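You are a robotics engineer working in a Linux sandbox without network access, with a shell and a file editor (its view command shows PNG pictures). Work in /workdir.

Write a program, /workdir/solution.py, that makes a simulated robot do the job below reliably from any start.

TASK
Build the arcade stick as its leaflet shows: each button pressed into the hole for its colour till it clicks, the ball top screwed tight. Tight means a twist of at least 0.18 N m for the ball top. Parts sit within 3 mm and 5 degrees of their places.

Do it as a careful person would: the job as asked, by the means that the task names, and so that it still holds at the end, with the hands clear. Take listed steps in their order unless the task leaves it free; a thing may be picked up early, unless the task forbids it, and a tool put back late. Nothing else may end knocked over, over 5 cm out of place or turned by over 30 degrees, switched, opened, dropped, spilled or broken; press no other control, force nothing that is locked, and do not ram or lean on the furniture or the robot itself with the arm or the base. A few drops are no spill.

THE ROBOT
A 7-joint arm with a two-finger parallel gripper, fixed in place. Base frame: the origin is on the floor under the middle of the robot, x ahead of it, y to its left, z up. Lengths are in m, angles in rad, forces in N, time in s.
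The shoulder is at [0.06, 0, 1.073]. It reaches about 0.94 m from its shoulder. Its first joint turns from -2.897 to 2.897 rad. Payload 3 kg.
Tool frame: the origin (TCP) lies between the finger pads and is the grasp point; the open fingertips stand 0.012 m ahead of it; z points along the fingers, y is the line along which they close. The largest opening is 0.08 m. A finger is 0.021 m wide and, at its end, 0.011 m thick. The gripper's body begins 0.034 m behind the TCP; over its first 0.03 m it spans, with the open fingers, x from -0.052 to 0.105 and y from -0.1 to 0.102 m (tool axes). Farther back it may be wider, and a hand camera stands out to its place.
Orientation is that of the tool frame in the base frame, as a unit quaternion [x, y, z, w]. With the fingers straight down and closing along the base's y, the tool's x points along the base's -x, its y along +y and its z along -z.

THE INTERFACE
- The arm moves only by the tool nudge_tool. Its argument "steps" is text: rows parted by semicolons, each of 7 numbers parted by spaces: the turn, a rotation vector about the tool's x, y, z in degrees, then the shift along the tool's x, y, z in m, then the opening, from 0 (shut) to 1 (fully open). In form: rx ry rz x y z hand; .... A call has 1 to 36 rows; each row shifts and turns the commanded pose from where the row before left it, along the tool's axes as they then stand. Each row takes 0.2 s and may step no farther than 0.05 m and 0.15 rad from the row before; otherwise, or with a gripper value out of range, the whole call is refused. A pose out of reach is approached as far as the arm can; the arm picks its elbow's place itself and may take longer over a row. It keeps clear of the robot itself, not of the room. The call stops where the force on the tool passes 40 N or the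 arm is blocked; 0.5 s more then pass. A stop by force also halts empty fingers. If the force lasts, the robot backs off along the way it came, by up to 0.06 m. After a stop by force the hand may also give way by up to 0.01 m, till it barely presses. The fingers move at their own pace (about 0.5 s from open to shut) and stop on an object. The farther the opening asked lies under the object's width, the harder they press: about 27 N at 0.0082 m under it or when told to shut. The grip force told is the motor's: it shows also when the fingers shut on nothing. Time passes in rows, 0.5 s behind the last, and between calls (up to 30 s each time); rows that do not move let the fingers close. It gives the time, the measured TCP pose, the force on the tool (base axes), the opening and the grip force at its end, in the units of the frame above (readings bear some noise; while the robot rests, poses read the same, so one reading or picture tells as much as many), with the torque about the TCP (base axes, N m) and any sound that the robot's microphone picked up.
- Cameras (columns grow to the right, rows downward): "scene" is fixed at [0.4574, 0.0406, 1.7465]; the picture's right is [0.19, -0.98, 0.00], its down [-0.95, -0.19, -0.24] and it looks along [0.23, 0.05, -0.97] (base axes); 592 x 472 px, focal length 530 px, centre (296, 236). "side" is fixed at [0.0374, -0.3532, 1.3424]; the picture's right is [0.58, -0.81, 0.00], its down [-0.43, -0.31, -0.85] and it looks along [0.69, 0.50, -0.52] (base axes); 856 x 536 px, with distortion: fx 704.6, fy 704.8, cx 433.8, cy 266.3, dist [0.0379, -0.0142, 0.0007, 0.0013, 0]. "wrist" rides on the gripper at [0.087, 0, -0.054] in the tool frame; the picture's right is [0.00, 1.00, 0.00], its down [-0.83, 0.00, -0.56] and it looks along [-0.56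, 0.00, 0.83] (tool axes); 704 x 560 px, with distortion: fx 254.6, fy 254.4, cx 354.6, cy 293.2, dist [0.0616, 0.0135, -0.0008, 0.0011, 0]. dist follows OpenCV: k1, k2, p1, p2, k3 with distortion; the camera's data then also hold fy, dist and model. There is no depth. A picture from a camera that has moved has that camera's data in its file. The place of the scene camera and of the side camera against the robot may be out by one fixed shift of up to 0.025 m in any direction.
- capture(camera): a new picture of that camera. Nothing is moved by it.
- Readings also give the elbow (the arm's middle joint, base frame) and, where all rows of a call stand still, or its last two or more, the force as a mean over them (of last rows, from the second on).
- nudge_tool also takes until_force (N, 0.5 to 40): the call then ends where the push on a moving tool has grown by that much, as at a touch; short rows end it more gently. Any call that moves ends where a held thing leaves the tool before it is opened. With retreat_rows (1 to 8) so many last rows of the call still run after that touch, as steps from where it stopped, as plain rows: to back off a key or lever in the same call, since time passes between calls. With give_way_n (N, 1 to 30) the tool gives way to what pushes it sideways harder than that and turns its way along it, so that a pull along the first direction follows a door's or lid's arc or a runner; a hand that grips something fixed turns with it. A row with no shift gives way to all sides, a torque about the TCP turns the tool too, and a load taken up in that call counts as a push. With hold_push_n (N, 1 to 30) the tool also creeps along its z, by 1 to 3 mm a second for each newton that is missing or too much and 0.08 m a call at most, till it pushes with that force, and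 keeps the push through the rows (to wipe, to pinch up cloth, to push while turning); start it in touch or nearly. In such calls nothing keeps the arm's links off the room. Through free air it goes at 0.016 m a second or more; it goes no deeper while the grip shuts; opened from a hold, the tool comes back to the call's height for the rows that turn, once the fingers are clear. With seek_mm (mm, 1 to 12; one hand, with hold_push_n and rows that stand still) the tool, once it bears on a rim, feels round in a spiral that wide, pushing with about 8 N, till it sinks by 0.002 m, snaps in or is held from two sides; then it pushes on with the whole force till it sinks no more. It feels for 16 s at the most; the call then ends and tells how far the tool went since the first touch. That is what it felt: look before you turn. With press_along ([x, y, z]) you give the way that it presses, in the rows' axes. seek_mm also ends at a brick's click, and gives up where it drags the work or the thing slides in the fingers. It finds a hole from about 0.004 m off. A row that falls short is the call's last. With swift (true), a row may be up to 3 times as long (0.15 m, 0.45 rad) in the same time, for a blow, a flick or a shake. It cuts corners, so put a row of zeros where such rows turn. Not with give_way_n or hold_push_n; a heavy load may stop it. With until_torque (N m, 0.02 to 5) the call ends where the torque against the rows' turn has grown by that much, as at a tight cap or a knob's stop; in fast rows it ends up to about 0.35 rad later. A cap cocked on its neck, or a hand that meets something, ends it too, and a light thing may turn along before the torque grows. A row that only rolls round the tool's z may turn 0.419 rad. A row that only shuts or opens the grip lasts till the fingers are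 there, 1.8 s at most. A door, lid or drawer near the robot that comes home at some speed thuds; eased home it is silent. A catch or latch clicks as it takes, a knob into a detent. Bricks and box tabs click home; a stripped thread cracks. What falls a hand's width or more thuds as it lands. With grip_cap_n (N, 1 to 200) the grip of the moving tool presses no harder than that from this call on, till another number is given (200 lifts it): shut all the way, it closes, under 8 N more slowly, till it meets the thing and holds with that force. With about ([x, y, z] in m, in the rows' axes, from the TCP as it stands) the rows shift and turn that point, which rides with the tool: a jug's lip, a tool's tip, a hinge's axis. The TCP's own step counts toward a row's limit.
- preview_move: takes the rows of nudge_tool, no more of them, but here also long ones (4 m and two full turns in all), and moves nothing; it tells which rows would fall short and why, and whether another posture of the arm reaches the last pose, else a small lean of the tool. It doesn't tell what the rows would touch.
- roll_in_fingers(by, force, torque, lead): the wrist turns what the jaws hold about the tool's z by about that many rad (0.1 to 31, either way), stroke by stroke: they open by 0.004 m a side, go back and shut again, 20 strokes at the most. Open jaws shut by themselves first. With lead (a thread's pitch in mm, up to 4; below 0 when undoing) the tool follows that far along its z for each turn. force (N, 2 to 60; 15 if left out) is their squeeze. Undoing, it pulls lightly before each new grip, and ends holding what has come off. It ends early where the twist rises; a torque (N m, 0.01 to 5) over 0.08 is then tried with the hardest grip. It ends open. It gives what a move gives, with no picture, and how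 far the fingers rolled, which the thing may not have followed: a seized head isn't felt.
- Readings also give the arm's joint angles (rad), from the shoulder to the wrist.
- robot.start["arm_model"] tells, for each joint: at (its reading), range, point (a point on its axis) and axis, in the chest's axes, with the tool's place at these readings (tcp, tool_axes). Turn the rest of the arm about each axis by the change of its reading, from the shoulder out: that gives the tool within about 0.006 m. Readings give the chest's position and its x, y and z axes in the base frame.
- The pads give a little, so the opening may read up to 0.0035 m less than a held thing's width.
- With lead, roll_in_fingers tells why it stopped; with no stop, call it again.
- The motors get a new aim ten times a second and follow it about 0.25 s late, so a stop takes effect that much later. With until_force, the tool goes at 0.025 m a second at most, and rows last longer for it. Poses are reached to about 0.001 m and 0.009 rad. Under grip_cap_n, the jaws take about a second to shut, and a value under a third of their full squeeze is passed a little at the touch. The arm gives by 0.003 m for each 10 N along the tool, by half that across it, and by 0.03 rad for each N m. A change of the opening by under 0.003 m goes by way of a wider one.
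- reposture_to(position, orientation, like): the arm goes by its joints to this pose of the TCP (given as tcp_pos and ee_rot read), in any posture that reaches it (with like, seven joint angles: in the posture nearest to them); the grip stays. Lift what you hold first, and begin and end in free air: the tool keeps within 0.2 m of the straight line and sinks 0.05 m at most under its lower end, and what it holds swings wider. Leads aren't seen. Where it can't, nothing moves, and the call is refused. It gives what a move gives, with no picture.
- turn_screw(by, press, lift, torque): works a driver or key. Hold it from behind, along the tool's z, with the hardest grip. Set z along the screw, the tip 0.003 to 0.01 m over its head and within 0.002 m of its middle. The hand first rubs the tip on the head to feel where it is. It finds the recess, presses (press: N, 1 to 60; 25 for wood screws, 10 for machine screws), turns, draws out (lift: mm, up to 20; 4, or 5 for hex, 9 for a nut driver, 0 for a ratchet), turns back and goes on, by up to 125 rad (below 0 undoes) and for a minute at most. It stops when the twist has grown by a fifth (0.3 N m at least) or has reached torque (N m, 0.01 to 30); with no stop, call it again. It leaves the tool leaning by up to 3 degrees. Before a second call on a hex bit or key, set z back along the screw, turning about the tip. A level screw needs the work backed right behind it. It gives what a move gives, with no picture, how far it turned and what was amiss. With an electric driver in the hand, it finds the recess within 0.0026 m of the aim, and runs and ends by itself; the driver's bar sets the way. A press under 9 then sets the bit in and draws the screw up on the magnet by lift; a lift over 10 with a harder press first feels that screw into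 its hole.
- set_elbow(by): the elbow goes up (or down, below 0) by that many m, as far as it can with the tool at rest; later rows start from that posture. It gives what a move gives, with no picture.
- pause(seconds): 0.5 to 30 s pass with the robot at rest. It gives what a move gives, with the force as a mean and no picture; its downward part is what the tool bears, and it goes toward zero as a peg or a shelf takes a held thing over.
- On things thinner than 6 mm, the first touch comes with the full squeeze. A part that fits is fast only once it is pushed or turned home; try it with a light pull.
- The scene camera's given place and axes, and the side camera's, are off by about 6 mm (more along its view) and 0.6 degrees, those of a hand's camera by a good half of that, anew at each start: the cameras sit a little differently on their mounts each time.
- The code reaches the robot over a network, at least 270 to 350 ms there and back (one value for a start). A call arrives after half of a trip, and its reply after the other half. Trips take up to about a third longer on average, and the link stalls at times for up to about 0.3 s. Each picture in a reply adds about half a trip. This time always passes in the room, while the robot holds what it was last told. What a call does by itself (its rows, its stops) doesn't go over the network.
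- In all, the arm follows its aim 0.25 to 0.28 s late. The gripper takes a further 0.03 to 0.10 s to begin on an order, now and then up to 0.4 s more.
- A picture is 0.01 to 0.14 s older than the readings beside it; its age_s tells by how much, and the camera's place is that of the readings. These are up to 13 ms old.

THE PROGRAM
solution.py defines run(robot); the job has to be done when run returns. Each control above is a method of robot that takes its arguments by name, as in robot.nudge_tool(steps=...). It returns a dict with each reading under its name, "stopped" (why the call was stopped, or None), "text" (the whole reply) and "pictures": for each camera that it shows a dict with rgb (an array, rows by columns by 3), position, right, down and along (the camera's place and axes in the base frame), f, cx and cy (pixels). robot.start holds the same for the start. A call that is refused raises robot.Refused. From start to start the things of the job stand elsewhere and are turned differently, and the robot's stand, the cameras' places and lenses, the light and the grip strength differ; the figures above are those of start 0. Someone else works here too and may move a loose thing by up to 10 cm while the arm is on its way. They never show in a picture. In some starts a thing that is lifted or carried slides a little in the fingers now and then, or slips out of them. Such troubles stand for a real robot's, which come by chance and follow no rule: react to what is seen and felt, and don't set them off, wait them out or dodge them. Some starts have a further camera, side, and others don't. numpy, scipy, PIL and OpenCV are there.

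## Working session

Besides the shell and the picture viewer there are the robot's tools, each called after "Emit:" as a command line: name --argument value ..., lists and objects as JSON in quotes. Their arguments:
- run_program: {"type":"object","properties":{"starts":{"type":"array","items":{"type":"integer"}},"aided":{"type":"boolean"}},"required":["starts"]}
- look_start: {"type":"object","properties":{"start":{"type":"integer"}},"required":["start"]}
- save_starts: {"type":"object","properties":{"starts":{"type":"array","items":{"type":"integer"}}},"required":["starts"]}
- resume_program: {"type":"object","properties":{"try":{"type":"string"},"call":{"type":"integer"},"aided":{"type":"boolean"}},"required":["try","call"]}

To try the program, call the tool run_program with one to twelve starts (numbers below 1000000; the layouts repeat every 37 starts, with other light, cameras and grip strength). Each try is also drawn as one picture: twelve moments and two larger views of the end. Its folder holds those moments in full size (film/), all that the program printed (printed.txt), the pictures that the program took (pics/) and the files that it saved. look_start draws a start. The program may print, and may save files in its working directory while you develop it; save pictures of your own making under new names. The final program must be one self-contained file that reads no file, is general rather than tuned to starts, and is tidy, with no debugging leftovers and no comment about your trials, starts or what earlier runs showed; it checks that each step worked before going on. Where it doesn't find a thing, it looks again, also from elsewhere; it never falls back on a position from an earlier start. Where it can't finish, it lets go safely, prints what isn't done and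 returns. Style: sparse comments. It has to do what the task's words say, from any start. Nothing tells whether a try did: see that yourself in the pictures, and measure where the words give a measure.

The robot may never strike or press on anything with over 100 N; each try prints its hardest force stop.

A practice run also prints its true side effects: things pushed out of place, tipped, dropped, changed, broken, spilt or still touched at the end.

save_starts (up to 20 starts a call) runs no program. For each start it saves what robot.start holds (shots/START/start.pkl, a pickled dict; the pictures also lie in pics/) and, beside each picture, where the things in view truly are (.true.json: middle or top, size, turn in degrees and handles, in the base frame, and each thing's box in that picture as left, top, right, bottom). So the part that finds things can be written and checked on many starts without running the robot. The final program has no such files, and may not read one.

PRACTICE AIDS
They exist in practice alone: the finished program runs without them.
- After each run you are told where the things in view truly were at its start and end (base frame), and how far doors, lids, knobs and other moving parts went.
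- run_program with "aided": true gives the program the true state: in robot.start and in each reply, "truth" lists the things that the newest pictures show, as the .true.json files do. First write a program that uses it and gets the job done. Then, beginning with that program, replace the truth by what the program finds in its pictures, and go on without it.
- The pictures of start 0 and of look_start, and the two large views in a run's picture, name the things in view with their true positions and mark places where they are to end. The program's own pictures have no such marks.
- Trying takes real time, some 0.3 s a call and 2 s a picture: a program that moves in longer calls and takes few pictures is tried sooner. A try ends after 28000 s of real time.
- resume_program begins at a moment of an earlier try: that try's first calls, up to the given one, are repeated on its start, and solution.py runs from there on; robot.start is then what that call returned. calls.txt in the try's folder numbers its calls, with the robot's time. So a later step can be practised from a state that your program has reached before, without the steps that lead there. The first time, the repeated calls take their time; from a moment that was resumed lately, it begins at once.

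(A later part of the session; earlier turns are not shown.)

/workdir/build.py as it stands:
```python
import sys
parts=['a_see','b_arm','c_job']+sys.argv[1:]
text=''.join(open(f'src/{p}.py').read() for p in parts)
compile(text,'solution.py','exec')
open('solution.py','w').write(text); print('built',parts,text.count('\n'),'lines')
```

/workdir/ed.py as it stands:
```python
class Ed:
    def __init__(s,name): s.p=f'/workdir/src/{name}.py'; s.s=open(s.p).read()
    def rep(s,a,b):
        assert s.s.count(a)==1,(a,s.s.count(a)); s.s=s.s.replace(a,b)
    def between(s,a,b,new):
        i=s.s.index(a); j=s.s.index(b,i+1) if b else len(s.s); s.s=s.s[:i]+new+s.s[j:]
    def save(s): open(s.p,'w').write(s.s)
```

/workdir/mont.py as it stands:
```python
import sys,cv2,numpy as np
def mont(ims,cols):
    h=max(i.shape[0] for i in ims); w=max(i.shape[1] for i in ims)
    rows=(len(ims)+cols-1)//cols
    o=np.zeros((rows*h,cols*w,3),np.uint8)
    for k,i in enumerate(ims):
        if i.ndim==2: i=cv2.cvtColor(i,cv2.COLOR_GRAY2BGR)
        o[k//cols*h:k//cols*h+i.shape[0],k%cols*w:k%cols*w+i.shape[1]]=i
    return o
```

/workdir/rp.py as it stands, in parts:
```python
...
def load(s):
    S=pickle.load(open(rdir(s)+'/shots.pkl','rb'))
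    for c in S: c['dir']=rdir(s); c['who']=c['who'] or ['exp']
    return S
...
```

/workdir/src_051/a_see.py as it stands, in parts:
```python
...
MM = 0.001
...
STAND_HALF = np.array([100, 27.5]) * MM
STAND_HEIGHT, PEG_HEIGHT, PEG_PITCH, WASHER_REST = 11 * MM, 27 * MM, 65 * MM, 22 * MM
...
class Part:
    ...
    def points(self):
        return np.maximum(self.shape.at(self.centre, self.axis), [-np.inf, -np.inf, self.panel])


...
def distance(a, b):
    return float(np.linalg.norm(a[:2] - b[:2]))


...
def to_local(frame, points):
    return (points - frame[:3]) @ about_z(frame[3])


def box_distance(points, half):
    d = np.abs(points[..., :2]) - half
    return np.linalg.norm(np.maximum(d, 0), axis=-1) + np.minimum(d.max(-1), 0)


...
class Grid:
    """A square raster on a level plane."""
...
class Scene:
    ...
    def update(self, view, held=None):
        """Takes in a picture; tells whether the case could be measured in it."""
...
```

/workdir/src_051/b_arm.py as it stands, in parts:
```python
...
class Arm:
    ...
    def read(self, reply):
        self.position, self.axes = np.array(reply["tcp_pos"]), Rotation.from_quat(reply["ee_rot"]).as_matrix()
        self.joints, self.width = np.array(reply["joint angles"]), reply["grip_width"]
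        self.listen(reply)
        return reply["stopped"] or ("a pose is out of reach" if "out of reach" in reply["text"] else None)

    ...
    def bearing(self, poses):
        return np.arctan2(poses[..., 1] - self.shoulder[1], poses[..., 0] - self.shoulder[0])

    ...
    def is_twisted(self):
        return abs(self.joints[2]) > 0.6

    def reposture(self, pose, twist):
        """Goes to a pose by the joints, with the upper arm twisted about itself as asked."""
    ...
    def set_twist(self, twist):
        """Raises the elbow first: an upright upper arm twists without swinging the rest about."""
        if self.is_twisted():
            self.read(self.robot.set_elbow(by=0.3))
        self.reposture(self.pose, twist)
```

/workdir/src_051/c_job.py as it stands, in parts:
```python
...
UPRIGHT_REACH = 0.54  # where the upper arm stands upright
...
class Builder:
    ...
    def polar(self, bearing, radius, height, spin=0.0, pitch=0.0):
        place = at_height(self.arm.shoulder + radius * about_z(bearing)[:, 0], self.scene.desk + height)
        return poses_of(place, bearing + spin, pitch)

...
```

```bash
cd /workdir && sed -n 305,505p src/c_job.py
```

```text
    def grasps(self, part, skew, gap, off_middle, rolls):
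        """Tool poses that grip a part, their costs, and the part's axis as each takes it. A lying part that is
        taken askew turns in the fingers, till they hold it by its sides or by its ends."""
        shape, (yaws, bonus) = part.shape, self.yaws()
        if part.kind == "ball":
            part = replace(part, axis=self.scene.ball_axis)
        axes = np.tile(part.axis, (len(yaws), 1))
        if not part.stands:
            squares = np.arctan2(part.axis[1], part.axis[0]) + np.array([0, np.pi])
            skews = np.array([skew, skew, -skew, -skew])
            turned = Rotation.from_rotvec(np.outer(wrap(4 * skews) / 4, UP)).apply(part.axis)
            any_way = slice(None if part.kind == "ball" or part.axis[2] < -0.9 else 0)
            yaws, bonus = np.r_[np.tile(squares, 2) + skews, yaws[any_way]], np.r_[np.zeros(4), bonus[any_way]]
            axes = np.r_[turned, axes[any_way]]
        ends = [1, -1] if part.kind == "sleeve" and not part.stands else [1]
        rises = [0, 8 * MM] if part.panel else [0]
        which, pitch, roll, end, rise = lattice(np.arange(len(yaws)), PITCHES, rolls, ends, rises).T
        which = which.astype(int)
        poses, axes = poses_of(part.centre, yaws[which], pitch, roll), end[:, None] * axes[which]
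        costs = bonus[which] - 0.3 * self.is_over(poses) + 3 * np.abs(roll) + 200 * rise
        for failed in self.failed_grasps:
            costs += 2 * (distance(failed, part.centre) < 0.03) * (np.abs(wrap(poses - failed)[:, 3:]).max(1) < 0.4)
        if part.stands:
            poses[:, 2] += shape.grip_height - shape.height / 2 - 0.015 * np.abs(roll)
        elif part.kind != "ball" and not skew:
            poses[:, :3] += axes * 6.5 * MM
        fingertips = np.abs(tool_axes(poses)[:, 2]) @ [10.5 * MM, gap / 2 + 11 * MM, 12 * MM]
        poses[:, 2] = np.maximum(poses[:, 2], self.scene.floor_under(part.centre) + fingertips + 2.5 * MM) + rise
        if part.stands and not part.panel:
            waist = part.centre + (shape.grip_height - 7 * MM - shape.height / 2) * UP
            ahead = np.c_[np.cos(poses[:, 3]), np.sin(poses[:, 3]), 0 * pitch]
            poses[:, :3] += off_middle * np.sign(pitch.round(3))[:, None] * ahead
            poses[:, :3] += ((poses[:, 2] - waist[2]) * np.tan(roll))[:, None] * np.cross(UP, ahead)
            beyond = ((waist - poses[:, :3]) * tool_axes(poses)[..., 2]).sum(1) + shape.radius * np.abs(np.sin(roll))
            costs += 400 * (roll != 0) * np.maximum(beyond - 9 * MM, 0)  # the upper finger has to get past the rim
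        if part.stands or skew:
            costs += 1.5 * (part.kind in ("ball", "washer")) * (np.abs(pitch) > 0.03)
            return poses, costs + 1.2 * np.abs(pitch), axes
        held = np.einsum("ni,nij->nj", axes, tool_axes(poses))
        righted = poses_of(part.centre, yaws[which], np.clip(upright_pitch(held), PITCHES[1], PITCHES[-2]))
        lean = np.arccos(np.clip((tool_axes(righted)[:, 2] * held).sum(1), -1, 1))
        return poses, costs + 0.3 * np.abs(pitch) + 3 * lean + 3 * (lean > 0.3), axes

    def plan_grasp(self, parts):
        """The first of the parts that can be got at, its axis as it is taken, the opening and the route.
        In a tight corner the part is taken off its middle, and the hand may roll."""
        leeways = [(11 * MM, 0, 0, [0]), (7 * MM, 0, 0, [0]), (7 * MM, 3 * MM, 5 * MM, [0]),
                   (8 * MM, 3 * MM, 0, np.radians([-20, -15, -8, 8, 15, 20]))]
        for skew, (slack, cut, off_middle, rolls), part in product(np.radians([0, 90, 15, 75, 30, 60]), leeways, parts):
            if skew and (part.stands or part.kind == "ball") or any(rolls) and (part.kind == "washer" or not part.stands):
                continue
            off_middle *= part.kind != "washer"
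            gap = 2 * part.shape.radius * np.cos(skew) + part.shape.height * np.sin(skew) + slack + 4 * MM * bool(part.panel)
            goals, costs, axes = self.grasps(part, skew, gap, off_middle, rolls)
            try:
                index, route = self.plan(goals, costs, gap, part, margin_cut=cut)
            except Setback:
                continue
            return part, axes[index], gap, route
        return None

    def work_for_grasp(self, kind):
        """Where there is no grasp: looks again, tries other postures, and at last makes room."""
        scene = self.scene
        self.remap([self.view_from_above(self.find(kind)[0].centre, 0.2, 0.0)])
        for twist in (-0.7, 0.7, 0.0):
            if self.plan_grasp(self.find(kind)):
                return
            self.regroup(twist)
        parts = self.find(kind)
        if self.plan_grasp(parts):
            return
        loose, scene.loose = scene.loose, parts[:1]
        crowded, scene.loose = self.plan_grasp(parts[:1]), loose
        near = sorted(loose, key=lambda other: distance(other.centre, parts[0].centre))[:4 if crowded else 1]
        if not any(self.drag(part) for part in near if part.confirmed):
            raise Blocked("the part is out of reach")

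    def drag(self, part):
        """Draws a part towards more room with the shut fingertips on its top. Tells whether there was a way to."""
        arm, (yaws, _) = self.arm, self.yaws()
        yaw, pitch = lattice(yaws, PITCHES).T
        goals = poses_of(at_height(part.centre, part.points[:, 2].max() + 3 * MM), yaw, pitch)
        lowest_edge = np.c_[-np.clip(pitch / 0.35, -1, 1) * 10.5 * MM, 0 * pitch, 0 * pitch + 12 * MM]
        goals[:, :3] -= np.einsum("nij,nj->ni", tool_axes(goals), lowest_edge)
        try:
            _, route = self.plan(goals, 4 * np.abs(pitch), 0.0, part, margin_cut=2 * MM)
        except Setback:
            return False
        shifts = np.pad(np.r_[0.03 * circle(16), 0.05 * circle(16)], ((0, 0), (0, 4)))
        ways = np.linspace(0, 1, 6)[:, None, None] * shifts
        room, costs = self.room_at((at_height(part.centre, self.scene.desk) + ways[..., :3]).reshape(-1, 3), part)
        room = room.reshape(6, -1)
        hand = self.gaps((route[-1] + ways).reshape(-1, 6), 0.0, part).reshape(6, len(shifts), -1).min((0, 2))
        free = (hand > -2 * MM) & (room.min(0) > np.minimum(room[0] - MM, part.shape.radius + 8 * MM))
        if part.kind == "washer" or not free.any():
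            return False
        arm.gap = 0.0
        self.move(*route[1:-1])
        self.observe()
        down = np.linspace(route[-2], route[-1], 4)[:-1, None] + 0 * shifts
        able, strain = self.strain(np.concatenate([down, route[-1] + ways]).transpose(1, 0, 2), 1)
        if not (free & able).any():
            return False
        shift = shifts[np.argmin(costs[-len(shifts):] + strain + 100 * ~(free & able))]
        if any(other.kind == part.kind and distance(other.centre, part.centre) < 5 * MM for other in self.scene.loose):
            if not self.feel(raised(route[-1], 3 * MM)) and self.feel(raised(route[-1], -7 * MM), 0.5 * MM, 1.5):
                arm.move(arm.pose + shift, step=1.5 * MM, hold_push_n=3, press_along=(-UP @ arm.axes).tolist())
            self.rise()
            self.scene.lose(part.kind)
            self.observe()
        return True

    def examine(self, part):
        """Takes the camera straight over a button that may have fallen over."""
        goals = poses_of(at_height(part.centre, self.scene.desk + 0.1), YAWS)
        goals[:, :3] -= CAMERA_OFFSET * tool_axes(goals)[..., 0]
        try:
            self.travel(goals)
        except Blocked:
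            return
        self.scene.settle_posture(self.look(), part)

    def close_in(self, kind):
        """Brings the open fingers round a part, looking again at each stage."""
        arm, scene, stage, case_checked, efforts, examined = self.arm, self.scene, 0, False, 0, []
        for _ in range(16):
            parts = self.find(kind)
            for part in parts:
                in_doubt = kind in BUTTONS and kind in scene.may_lie and not part.panel and part.axis[2] > -0.9
                if in_doubt and all(distance(part.centre, place) > 0.012 for place in examined):
                    self.examine(part)
                    stage, examined = 0, examined + [part.centre]
            grasp = self.plan_grasp(parts)
            if grasp is None:
                if efforts == 4:
                    raise Blocked("the part is out of reach")
                self.work_for_grasp(kind)
                stage, efforts = 0, efforts + 1
                continue
            part, axis, arm.gap, route = grasp
            goal = route[-1]
            if scene.case_in_doubt and stage and not case_checked:
                stage, case_checked = 0, self.look_at_case()
                continue
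            if not self.is_over(goal) or stage == 0:
                self.move(*route[1:-1])
                stage = 1
            elif stage == 1 or distance(arm.position, goal) > 4 * MM:
                stage = 2
                if self.feel(raised(goal, 0.03)):
                    self.give_up_grasp("something is in the way")
            else:
                self.straddle(part, goal)
                return part, axis
            self.observe()
        raise Setback("the part does not stay in place")

    def straddle(self, part, goal):
        """Lowers the fingers round a part. A rolled hand comes in aslant, as far as there is room for that."""
        arm, slope = self.arm, np.cross(tool_axes(goal)[:, 1], about_z(goal[3])[:, 0])
        starts = at_height(goal + np.outer([0, 0.01, 0.02, 0.03], np.pad(slope / slope[2], (0, 3))), arm.position[2])
        room = self.gaps(starts, arm.gap, part).min(1)
        stopped = arm.move(starts[room >= min(room[0], 0)][-1], goal, step=1.5 * MM, until_force=4.0)
        if stopped and arm.position[2] > goal[2] + 4 * MM:
            self.give_up_grasp("the fingers met something")

    def give_up_grasp(self, reason):
        self.failed_grasps.append(self.arm.pose)
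        raise Setback(reason)

    def pick(self, kind):
        """Lifts a part, and tells whether it is held upright and by its middle."""
        arm, scene = self.arm, self.scene
        if arm.is_twisted():
            self.regroup()
        part, axis = self.close_in(kind)
        if part.panel or part.centre[2] < scene.floor_under(part.centre) + 3 * MM:
            self.feel(at_height(arm.pose, part.centre[2]), 0.4 * MM, 2.0)
        gap, part.blur = arm.gap, 4 * MM
        arm.grip(0.0)
        cornered = abs(arm.pose[5]) > 0.08 or (part.stands and distance(part.centre, arm.position) > 4 * MM)
        awkward = part.panel or cornered
        if part.stands and kind != "ball":
            axis = unit(axis - (axis @ arm.axes[:, 1]) * arm.axes[:, 1])
        narrower = np.ptp(part.shape.at(0, axis) @ arm.axes[:, 1]) - 1.2 * MM - arm.width
        by_body = kind in BUTTONS and kind in scene.may_lie and 2.8 * MM < narrower < 5 * MM and not awkward
        if by_body and part.stands:  # it stands on its head, and is to be taken from the side
            part.axis, part.blur = -UP, 0.0
            arm.grip(gap)
            return False
        shortfall = 0.8 * part.shape.radius if cornered or by_body else 2.2 * MM  # it may be held by its cap
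        if arm.width < 9 * MM if part.panel else not -2.2 * MM < narrower < shortfall:
            arm.grip(gap)
            scene.lose(kind)
            self.give_up_grasp("the fingers missed the part")
        scene.loose.remove(part)
        self.held = Part(kind, (part.centre - arm.position) @ arm.axes * [1, 0, 1], axis @ arm.axes)
        self.held_width = arm.width
        if part.panel and self.feel(raised(arm.pose, 0.02), MM, 6.0):
            self.let_go(gap)
```

```bash
cd /workdir && cat t14.py; grep -n "def locate_stand" -A42 src/a_see.py; ps aux | grep t14 | head -3
```

```text
from rp import *
runs=sorted(glob.glob('runs/044_start*')+glob.glob('runs/051_start*'))[int(sys.argv[1])::2]
def pat(w):
    def f(points):
        edge = box_distance(points, STAND_HALF); i,o=edge<0,(edge>2*MM)&(edge<14*MM)
        return i/i.sum()-w*o/o.sum()
    return f
out={}
for d in runs:
    if '382' in d: continue
    S=load(d); T=None; rows=[]
    for k,c in enumerate(S[:95]):
        if c['who'][0] in ('find_case','calibrate','examine','start_thread'): continue
        t=[a for a in c['truth'] or [] if a['name']=='peg stand']
        if t: T=t[0]
        sc,v=view(c,dict(c['state'],**({k2:S[12]['state'][k2] for k2 in ('correction','white')})),mp=False)
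        grid = Grid(sc.case, sc.desk + STAND_HEIGHT, 0.55, 3 * MM)
        usable = v.wood & ~v.hand & ~v.cover(sc.case_solids(), 4)
        tint = np.clip((-v.chroma[..., 1] - 0.5 * v.chroma[..., 0] - 0.13) / 0.13, 0, 1)
        image = v.sample((2 * tint - 1) * usable, grid.points)
        res={w:grid.search(image, pat(w), 0.12, np.radians(np.arange(0, 180, 6))) for w in (1,.6)}
        rows.append((k,T,res,cv2.imencode('.png',(image*15+15.5).astype(np.uint8))[1],sc.case.copy(),sc.desk))
    out[d]=rows
    pickle.dump(out,open('/tmp/stand%s.pkl'%sys.argv[1],'wb'))
762:    def locate_stand(self, view):
763-        grid = Grid(self.case, self.desk + STAND_HEIGHT, 0.55, 3 * MM)
764-        usable = view.wood & ~view.hand & ~view.cover(self.case_solids(), 4)
765-        tint = np.clip((-view.chroma[..., 1] - 0.5 * view.chroma[..., 0] - 0.13) / 0.13, 0, 1)
766-        image = view.sample((2 * tint - 1) * usable, grid.points)
767-        frame, score = grid.search(image, stand_pattern, 0.12, np.radians(np.arange(0, 180, 6)))
768-        before = -1 if self.stand is None else (image * stand_pattern(to_local(self.stand, grid.points))).sum()
769-        if score > max(0.7, before + 0.1):
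770-            self.stand = frame
771-
772-    def update(self, view, held=None):
773-        """Takes in a picture; tells whether the case could be measured in it."""
774-        case_seen = self.locate_case(view, held)
775-        self.locate_stand(view)
776-        self.hide_known(view, held)
777-        found = self.detect(view)
778-        for ball in [part for part in found if part.kind == "ball"]:
779-            self.follow_ball(view, ball)
780-        for old in self.loose:
781-            new = next((part for part in found if distance(part.centre, old.centre) < 18 * MM), None)
782-            if new is not None:
783-                found[found.index(new)] = self.merge(view, old, new)
784-            elif self.count_loose(old.kind) and not self.is_gone(view, old):
785-                found.append(old)
786-        self.loose = found
787-        return case_seen
788-
789-    def lose(self, kind):
790-        """Notes that a part may have fallen any way up."""
791-        if kind == "ball":
792-            self.ball_axis, self.ball_evidence = UP, 0.33
793-        elif kind != "washer":
794-            self.may_lie.add(kind)
795-
796-    def follow_ball(self, view, ball):
797-        evidence, axis = ball_hole(view, ball, [part for part in self.loose if part.kind != "ball"])
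798-        if evidence > self.ball_evidence:
799-            self.ball_axis, self.ball_evidence = axis, evidence
800-
801-    def merge(self, view, old, new):
802-        """What to believe of two sightings at nearly one place."""
803-        old.blur += 0.1 * MM
804-        if old.kind == new.kind and old.stands == new.stands and distance(old.centre, new.centre) < old.blur + new.blur:
agent     8081  0.0  0.0   4320  2680 ?        S    04:21   0:00 grep t14
```

```bash
cd /workdir && cat t15.py; python t15.py 2>&1 | tail -30
```

```text
import glob,re,numpy as np
n=0;bad=0
for f in sorted(glob.glob('runs/04*_start*/log.txt')+glob.glob('runs/05*_start*/log.txt')):
    L=[l for l in open(f) if re.match(r'\d+ (nudge|roll_|repos|set_e)',l)]
    Q=lambda l:np.array(re.search(r' q \[([^\]]*)\]',l)[1].split(),float)
    for i,l in enumerate(L):
        if ' repos ' in l and 'work_for' not in l:
            a,b=Q(L[i-1]),Q(l); n+=1
            if abs(b[2])>.3: bad+=1; print(f[5:18],l.split()[0],a[:4],b[:4],re.search(r'\] \[(.*)|$',l.split(' q ')[1])[0][:100]) if bad<25 else 0
print(n,bad)
041_start183/ 48 [ 0.02  0.01 -0.35  2.14] [ 0.02  0.01 -0.35  2.14] 
041_start183/ 58 [ 0.17  0.01 -0.51  2.14] [ 0.17  0.01 -0.51  2.14] 
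041_start183/ 67 [ 0.14  0.02 -0.47  2.14] [ 0.14  0.02 -0.47  2.14] 
041_start183/ 78 [ 0.29  0.01 -0.63  2.14] [ 0.29  0.01 -0.63  2.14] 
041_start183/ 87 [ 0.26  0.01 -0.59  2.14] [ 0.26  0.01 -0.59  2.14] 
041_start183/ 98 [ 0.41  0.01 -0.75  2.15] [ 0.41  0.01 -0.75  2.15] 
041_start183/ 111 [ 0.39  0.01 -0.73  2.14] [ 0.39  0.01 -0.73  2.14] 
041_start183/ 122 [ 0.58  0.01 -0.92  2.14] [ 0.58  0.01 -0.92  2.14] 
041_start183/ 132 [ 0.52  0.02 -0.86  2.14] [ 0.1   0.01 -0.44  2.14] 
041_start183/ 142 [ 0.25  0.01 -0.59  2.14] [ 0.25  0.01 -0.59  2.14] 
041_start183/ 154 [ 0.23  0.01 -0.56  2.15] [ 0.23  0.01 -0.56  2.15] 
041_start183/ 165 [ 0.37  0.01 -0.71  2.15] [ 0.37  0.01 -0.71  2.15] 
044_start370/ 55 [-0.65  0.01  0.46  2.13] [-0.65  0.01  0.46  2.13] 
044_start372/ 250 [0.4  0.01 0.35 2.14] [0.4  0.01 0.35 2.14] 
044_start373/ 97 [ 1.07  0.01 -0.78  2.14] [ 1.07  0.01 -0.78  2.14] 
044_start373/ 156 [ 1.95 -0.08 -1.64  2.14] [ 1.    0.01 -0.7   2.15] 
044_start373/ 274 [-0.24  0.01  0.53  2.14] [-0.24  0.01  0.53  2.14] 
044_start376/ 205 [-1.71 -0.01  2.39  2.14] [-1.7  -0.01  2.39  2.14] 
044_start376/ 226 [-1.08 -0.03  1.76  2.15] [-0.47  0.02  1.16  2.15] 
044_start376/ 247 [-0.62  0.03  1.31  2.14] [0.15 0.01 0.53 2.14] 
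044_start376/ 266 [-0.35  0.02  1.04  2.14] [-0.07  0.01  0.76  2.14] 
044_start377/ 109 [-0.03  0.02  0.87  2.14] [-0.03  0.02  0.87  2.14] 
044_start377/ 130 [-0.15  0.02  1.    2.14] [0.13 0.02 0.71 2.14] 
044_start377/ 140 [0.17 0.01 0.67 2.14] [0.17 0.01 0.67 2.14] 
112 98
```

```bash
cd /workdir && grep -n "def stand_pattern" -A8 src/a_see.py; grep -n "def search" -A26 src/a_see.py | head -60; grep -n "self.stand\b\|scene.stand\b\|STAND_" src/*.py
```

```text
353:def stand_pattern(points):
354-    edge = box_distance(points, STAND_HALF)
355-    return contrast(edge < 0, (edge > 2 * MM) & (edge < 14 * MM))
356-
357-
358-def trace_edges(view, case, chosen, reach):
359-    """Where the chosen panel edges are in a picture, searching reach metres to both sides."""
360-    start = view.project(to_world(case, EDGE_POINTS[chosen]))
361-    span = view.project(to_world(case, EDGE_POINTS[chosen] + reach * EDGE_NORMALS[chosen])) - start
323:    def search(self, image, pattern, half, turns, reach=np.inf):
324-        """The frame in which pattern(local points) agrees best with an image, and the agreement."""
325-        offsets = Grid((0, 0), 0, np.ceil(half / self.step) * self.step, self.step).points
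326-        margin = len(offsets) // 2
327-        padded = np.pad(image.astype(np.float32), margin)
328-        too_far = np.linalg.norm(self.points - self.points.mean((0, 1)), axis=-1) > reach
329-
330-        def attempt(yaw):
331-            scores = cv2.matchTemplate(padded, pattern(offsets @ about_z(yaw)).astype(np.float32), cv2.TM_CCORR)
332-            scores[too_far] = -1
333-            return float(scores.max()), np.append(self.points[np.unravel_index(scores.argmax(), scores.shape)], yaw)
334-
335-        _, frame = max(map(attempt, turns), key=lambda found: found[0])
336-        score, frame = max(map(attempt, frame[3] + np.radians(np.arange(-4, 5))), key=lambda found: found[0])
337-        return frame, score
338-
339-
340-def contrast(inside, outside):
341-    return inside / inside.sum() - outside / outside.sum()
342-
343-
344-def panel_pattern(points):
345-    x, y = points[..., 0], points[..., 1]
346-    marks = (np.linalg.norm(points[..., None, :] - HOLES, axis=-1) < HOLE_RADII).any(-1)
347-    for left, right, top, bottom in STRIPES:
348-        marks |= (x > left) & (x < right) & (y < top + MM) & (y > bottom - MM)
349-    edge = box_distance(points, PANEL_HALF)
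--
539:    def search_case(self, view, hidden, free=(0, 1, 3)):
540-        z = self.desk + CASE_HEIGHT
541-        height = view.position[2] - z
542-        grid = Grid(view.position + view.axes[:, 2] * min(height, 0.3), z, min(0.25 + height, 0.6), 4 * MM)
543-        frame, _ = grid.search(view.whites(grid, hidden), panel_pattern, 0.19, np.radians(np.arange(0, 360, 6)))
544-        return self.fit_case(view, frame, hidden, free)
545-
546-    def locate_case(self, view, held=None):
547-        """Follows the case, which may have been moved. Tells whether it could be measured."""
548-        hidden = view.hand | view.cover([held.points] if held else [], 4)
549-        case, share, _ = self.fit_case(view, self.case, hidden)
550-        self.case_in_doubt = False
551-        if share < 0.8:
552-            grid = Grid(self.case, self.case[2], 0.3, 4 * MM)
553-            image = view.whites(grid, hidden)
554-            frame, score = grid.search(image, panel_pattern, 0.19, self.case[3:], 0.12)
555-            gain = score - (image * panel_pattern(to_local(self.case, grid.points))).sum()
556-            fits = [(case, share), self.fit_case(view, frame, hidden)[:2], self.search_case(view, hidden)[:2]]
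557-            case, share = max(fits, key=lambda fit: fit[1])
558-            self.case_in_doubt = share <= 0.6 and gain > 0.08
559-        if share > 0.6:
560-            self.case = case
561-        return share > 0.6 or (share > 0.35 and distance(case, self.case) < 1.5 * MM and not self.case_in_doubt)
562-
563-    def take_white(self, view):
564-        """Takes the light's colour from the panel, or from the grey hand before the case is found."""
565-        colours = view.rgb[depth_inside(view.hand) > 6]
src/a_see.py:31:STAND_HALF = np.array([100, 27.5]) * MM
src/a_see.py:32:STAND_HEIGHT, PEG_HEIGHT, PEG_PITCH, WASHER_REST = 11 * MM, 27 * MM, 65 * MM, 22 * MM
src/a_see.py:354:    edge = box_distance(points, STAND_HALF)
src/a_see.py:492:        self.case = self.stand = self.grid = self.walls = self.votes = None
src/a_see.py:596:        if self.stand is not None and box_distance(to_local(self.stand, point), STAND_HALF) < 0:
src/a_see.py:597:            on_peg = kind == "washer" and distance(point, self.stand) < 28 * MM
src/a_see.py:598:            return self.desk + (WASHER_REST if on_peg else STAND_HEIGHT)
src/a_see.py:763:        grid = Grid(self.case, self.desk + STAND_HEIGHT, 0.55, 3 * MM)
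src/a_see.py:768:        before = -1 if self.stand is None else (image * stand_pattern(to_local(self.stand, grid.points))).sum()
src/a_see.py:770:            self.stand = frame
src/a_see.py:901:        if self.stand is not None:
src/a_see.py:902:            board = prism(box_distance(to_local(self.stand, points), STAND_HALF + 2 * MM), z - self.desk - STAND_HEIGHT)
src/a_see.py:903:            pegs = [post(to_world(self.stand, np.array([k * PEG_PITCH, 0, 0])), 9 * MM, self.desk + PEG_HEIGHT)
```

```bash
cd /workdir && python - <<'E'
from ed import Ed
e=Ed('b_arm')
e.rep('''    def set_twist(self, twist):
        """Raises the elbow first: an upright upper arm twists without swinging the rest about."""
        if self.is_twisted():
            self.read(self.robot.set_elbow(by=0.3))
        self.reposture(self.pose, twist)''','''    def set_twist(self, pose, twist):
        """Raises the elbow first: an upright upper arm twists without swinging the rest about."""
        if self.is_twisted():
            self.read(self.robot.set_elbow(by=0.3))
        self.reposture(pose, twist)''')
e.save()
e=Ed('c_job')
e.rep('''        perch = self.polar(self.arm.bearing(self.scene.case), UPRIGHT_REACH, 0.3)
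        try:''','''        bearing = self.arm.bearing(self.scene.case)
        perch = self.polar(bearing, UPRIGHT_REACH, 0.3)
        try:''')
e.rep('''        self.arm.set_twist(twist)
''','''        self.arm.set_twist(self.polar(bearing, EASY_REACH, 0.3), twist)
''')
e.rep('''            arm.set_twist(0.0)
''','''            arm.set_twist(self.polar(bearing, EASY_REACH, 0.4), 0.0)
''')
e.rep('''UPRIGHT_REACH = 0.54  # where the upper arm stands upright
''','''UPRIGHT_REACH, EASY_REACH = 0.54, 0.44  # where the upper arm stands upright, and where it leans back a little
''')
e.save()
E
grep -n "set_twist" src/*.py
cat > t16.py <<'E'
from rp import *
import pickle
D={}
for i in (0,1): D.update(pickle.load(open('/tmp/stand%d.pkl'%i,'rb')))
print(len(D),'runs')
def pat(points,w):
    edge = box_distance(points, STAND_HALF); i,o=edge<0,(edge>2*MM)&(edge<14*MM)
    return i/i.sum()-w*o/o.sum()
def err(f,T):
    if f is None: return np.inf
    p=np.array(T['middle']); return np.linalg.norm(f[:2]-p[:2])
def run(rule,w):
    tot=bad=0; per={}
    for d,rows in D.items():
        st=None; n=0
        for k,T,res,png,case,desk in rows:
            img=(cv2.imdecode(png,0).astype(float)-15)/15
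            grid=Grid(case,desk+STAND_HEIGHT,.55,3*MM)
            f,s=res[w]
            if st is None: b=-1
            else:
                i0=np.linalg.norm(grid.points[...,:2]-st[:2],axis=-1)<.13
                b=(img[i0]*pat(to_local(st,grid.points[i0]),w)).sum()
            if rule(s,b,st,f): st=f
            if T is not None and k>14:
                tot+=1; n+=err(st,T)>.015
        bad+=n
        if n: per[d[5:]]=int(n)
    return tot,bad,per
R={'now':lambda s,b,st,f:s>max(.7,b+.1),
   'jump':lambda s,b,st,f:s>max(.7,b+.1) and (st is None or distance(f,st)<.02 or s>1.1 or b<.2),
   'jump2':lambda s,b,st,f:s>max(.7,b+.1) and (st is None or distance(f,st)<.02 or s>b+.4),
   }
if __name__=='__main__':
  print(list(D.values())[0][20][1])
  for n,r in R.items():
    for w in (1,.6): print(n,w,run(r,w))
E
python t16.py
```

```text
src/b_arm.py:179:    def set_twist(self, pose, twist):
src/c_job.py:167:        self.arm.set_twist(self.polar(bearing, EASY_REACH, 0.3), twist)
src/c_job.py:195:            arm.set_twist(self.polar(bearing, EASY_REACH, 0.4), 0.0)
23 runs
{'name': 'peg stand', 'centre': [0.818, 0.011, 0.753], 'size': [0.2, 0.055, 0.027], 'yaw': -141.0, 'tilt': 0, 'foot_top_z': [0.74, 0.767]}Traceback (most recent call last):
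  File "/workdir/t16.py", line 37, in <module>
    for w in (1,.6): print(n,w,run(r,w))
                               ~~~^^^^^
  File "/workdir/t16.py", line 26, in run
    tot+=1; n+=err(st,T)>.015
               ~~~^^^^^^
  File "/workdir/t16.py", line 11, in err
    p=np.array(T['middle']); return np.linalg.norm(f[:2]-p[:2])
               ~^^^^^^^^^^
KeyError: 'middle'
```

```bash
cd /workdir && sed -i "s/T\['middle'\]/T['centre']/" t16.py && time python t16.py
```

```text
23 runs
{'name': 'peg stand', 'centre': [0.818, 0.011, 0.753], 'size': [0.2, 0.055, 0.027], 'yaw': -141.0, 'tilt': 0, 'foot_top_z': [0.74, 0.767]}
now 1 (1506, np.int64(98), {'044_start373': 2, '044_start380': 14, '051_start394': 6, '051_start400': 4, '051_start404': 2, '044_start379': 8, '044_start388': 3, '051_start392': 19, '051_start395': 18, '051_start398': 6, '051_start403': 10, '051_start406': 6})
now 0.6 (1506, np.int64(79), {'044_start380': 9, '044_start376': 52, '051_start406': 18})
jump 1 (1506, np.int64(60), {'044_start373': 2, '044_start380': 9, '051_start400': 4, '051_start404': 2, '044_start379': 8, '044_start388': 1, '051_start395': 18, '051_start403': 10, '051_start406': 6})
jump 0.6 (1506, np.int64(79), {'044_start380': 9, '044_start376': 52, '051_start406': 18})
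jump2 1 (1506, np.int64(64), {'044_start373': 2, '044_start380': 9, '051_start400': 4, '051_start404': 2, '044_start379': 8, '044_start388': 5, '051_start395': 18, '051_start403': 10, '051_start406': 6})
jump2 0.6 (1506, np.int64(79), {'044_start380': 9, '044_start376': 52, '051_start406': 18})
real	1m38.445s
user	1m38.479s
sys	0m0.140s
```

```bash
cd /workdir && cat > t17.py <<'E'
from t16 import *
for d in sys.argv[1:]:
    rows=[v for k,v in D.items() if k.endswith(d)][0]
    print(d)
    for w in (1,.6):
        st=None; out=[]
        for k,T,res,png,case,desk in rows:
            img=(cv2.imdecode(png,0).astype(float)-15)/15
            grid=Grid(case,desk+STAND_HEIGHT,.55,3*MM)
            f,s=res[w]
            if st is None: b=-1
            else:
                i0=np.linalg.norm(grid.points[...,:2]-st[:2],axis=-1)<.13
                b=(img[i0]*pat(to_local(st,grid.points[i0]),w)).sum()
            if R['now'](s,b,st,f): st=f; out.append('%d:s%.2f b%.2f e%.0f'%(k,s,b,1000*err(st,T) if T else -1))
        print(' w',w,' | '.join(out))
E
python t17.py 376 406 380 395 403 379 392
```

```text
23 runs
376
 w 1 8:s0.88 b-1.00 e-1 | 15:s0.91 b0.79 e4 | 16:s1.08 b0.95 e7 | 29:s0.71 b0.54 e5 | 45:s0.78 b0.29 e8 | 58:s0.83 b0.72 e2 | 62:s0.95 b0.85 e6 | 67:s1.09 b0.89 e11 | 72:s1.00 b0.60 e4
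 w 0.6 67:s0.73 b-1.00 e11
406
 w 1 8:s1.06 b-1.00 e-1 | 13:s0.93 b0.78 e3 | 14:s1.03 b0.74 e9 | 15:s1.13 b0.92 e7 | 16:s0.86 b0.75 e2 | 23:s0.90 b0.79 e8 | 27:s0.77 b0.60 e8 | 39:s1.00 b0.84 e6 | 48:s0.88 b0.78 e12 | 62:s1.20 b0.61 e6 | 67:s1.07 b0.96 e3 | 73:s1.32 b1.22 e2 | 74:s1.01 b0.86 e16 | 80:s0.77 b0.53 e8
 w 0.6 8:s0.76 b-1.00 e-1 | 72:s1.01 b0.91 e2 | 74:s0.76 b0.58 e16 | 93:s0.78 b0.37 e5
380
 w 1 8:s1.10 b-1.00 e-1 | 13:s1.19 b1.07 e2 | 14:s1.10 b0.94 e9 | 15:s1.11 b0.87 e2 | 40:s0.83 b0.66 e14 | 42:s0.74 b0.62 e11 | 55:s0.85 b0.52 e34 | 60:s1.24 b0.79 e3 | 75:s1.14 b0.83 e18 | 84:s0.87 b0.60 e9 | 88:s1.31 b1.21 e8
 w 0.6 8:s0.81 b-1.00 e-1 | 15:s0.82 b0.71 e2 | 75:s0.88 b0.67 e18 | 84:s0.70 b0.49 e9
395
 w 1 8:s0.95 b-1.00 e-1 | 12:s1.18 b1.07 e4 | 16:s1.09 b0.98 e5 | 22:s0.77 b0.52 e12 | 23:s0.80 b0.69 e8 | 42:s0.76 b0.59 e15 | 60:s1.19 b0.91 e8 | 61:s0.96 b0.76 e3 | 63:s1.12 b0.91 e9 | 66:s0.77 b0.27 e3 | 68:s1.35 b1.23 e5 | 71:s1.18 b0.97 e9
 w 0.6 8:s0.71 b-1.00 e-1 | 16:s0.80 b0.69 e5 | 28:s0.75 b0.62 e8 | 68:s1.01 b0.77 e5 | 71:s0.90 b0.75 e9
403
 w 1 8:s1.04 b-1.00 e-1 | 50:s0.73 b0.47 e16 | 60:s0.73 b0.48 e7 | 66:s0.98 b0.87 e3
 w 0.6 8:s0.72 b-1.00 e-1
379
 w 1 8:s1.16 b-1.00 e-1 | 41:s0.87 b0.75 e10 | 51:s0.90 b0.62 e18 | 53:s1.14 b0.91 e4 | 58:s0.83 b0.72 e18 | 64:s0.86 b0.71 e4
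 w 0.6 8:s0.81 b-1.00 e-1
392
 w 1 8:s1.20 b-1.00 e-1 | 12:s0.99 b0.86 e5 | 18:s0.74 b0.55 e17 | 19:s0.99 b0.65 e9 | 31:s1.24 b1.07 e7 | 48:s0.91 b0.73 e2 | 52:s0.73 b0.54 e70 | 54:s0.72 b0.28 e15 | 56:s0.83 b0.55 e68 | 73:s0.72 b0.13 e8 | 91:s1.05 b0.91 e2
 w 0.6 8:s0.88 b-1.00 e-1
```

```bash
cd /workdir && python - <<'E'
from ed import Ed
e=Ed('a_see')
e.rep('''        if score > max(0.7, before + 0.1):
            self.stand = frame''','''        slid = before > 0.2 and distance(frame, self.stand) > 0.02  # half hidden, it seems to slide lengthwise
        if score > max(1.1 if slid else 0.7, before + 0.1):
            self.stand = frame''')
e.save()
E
sed -i 's/err(st,T)>.015/err(st,T)>.022/' t16.py; python - <<'E'
from t16 import *
for n in ('now','jump'): print(n,run(R[n],1))
E
python build.py dbg
```

```text
23 runs
now (1506, np.int64(33), {'044_start380': 5, '051_start394': 2, '044_start388': 2, '051_start392': 18, '051_start398': 6})
jump (1506, np.int64(0), {})
built ['a_see', 'b_arm', 'c_job', 'dbg'] 1993 lines
```

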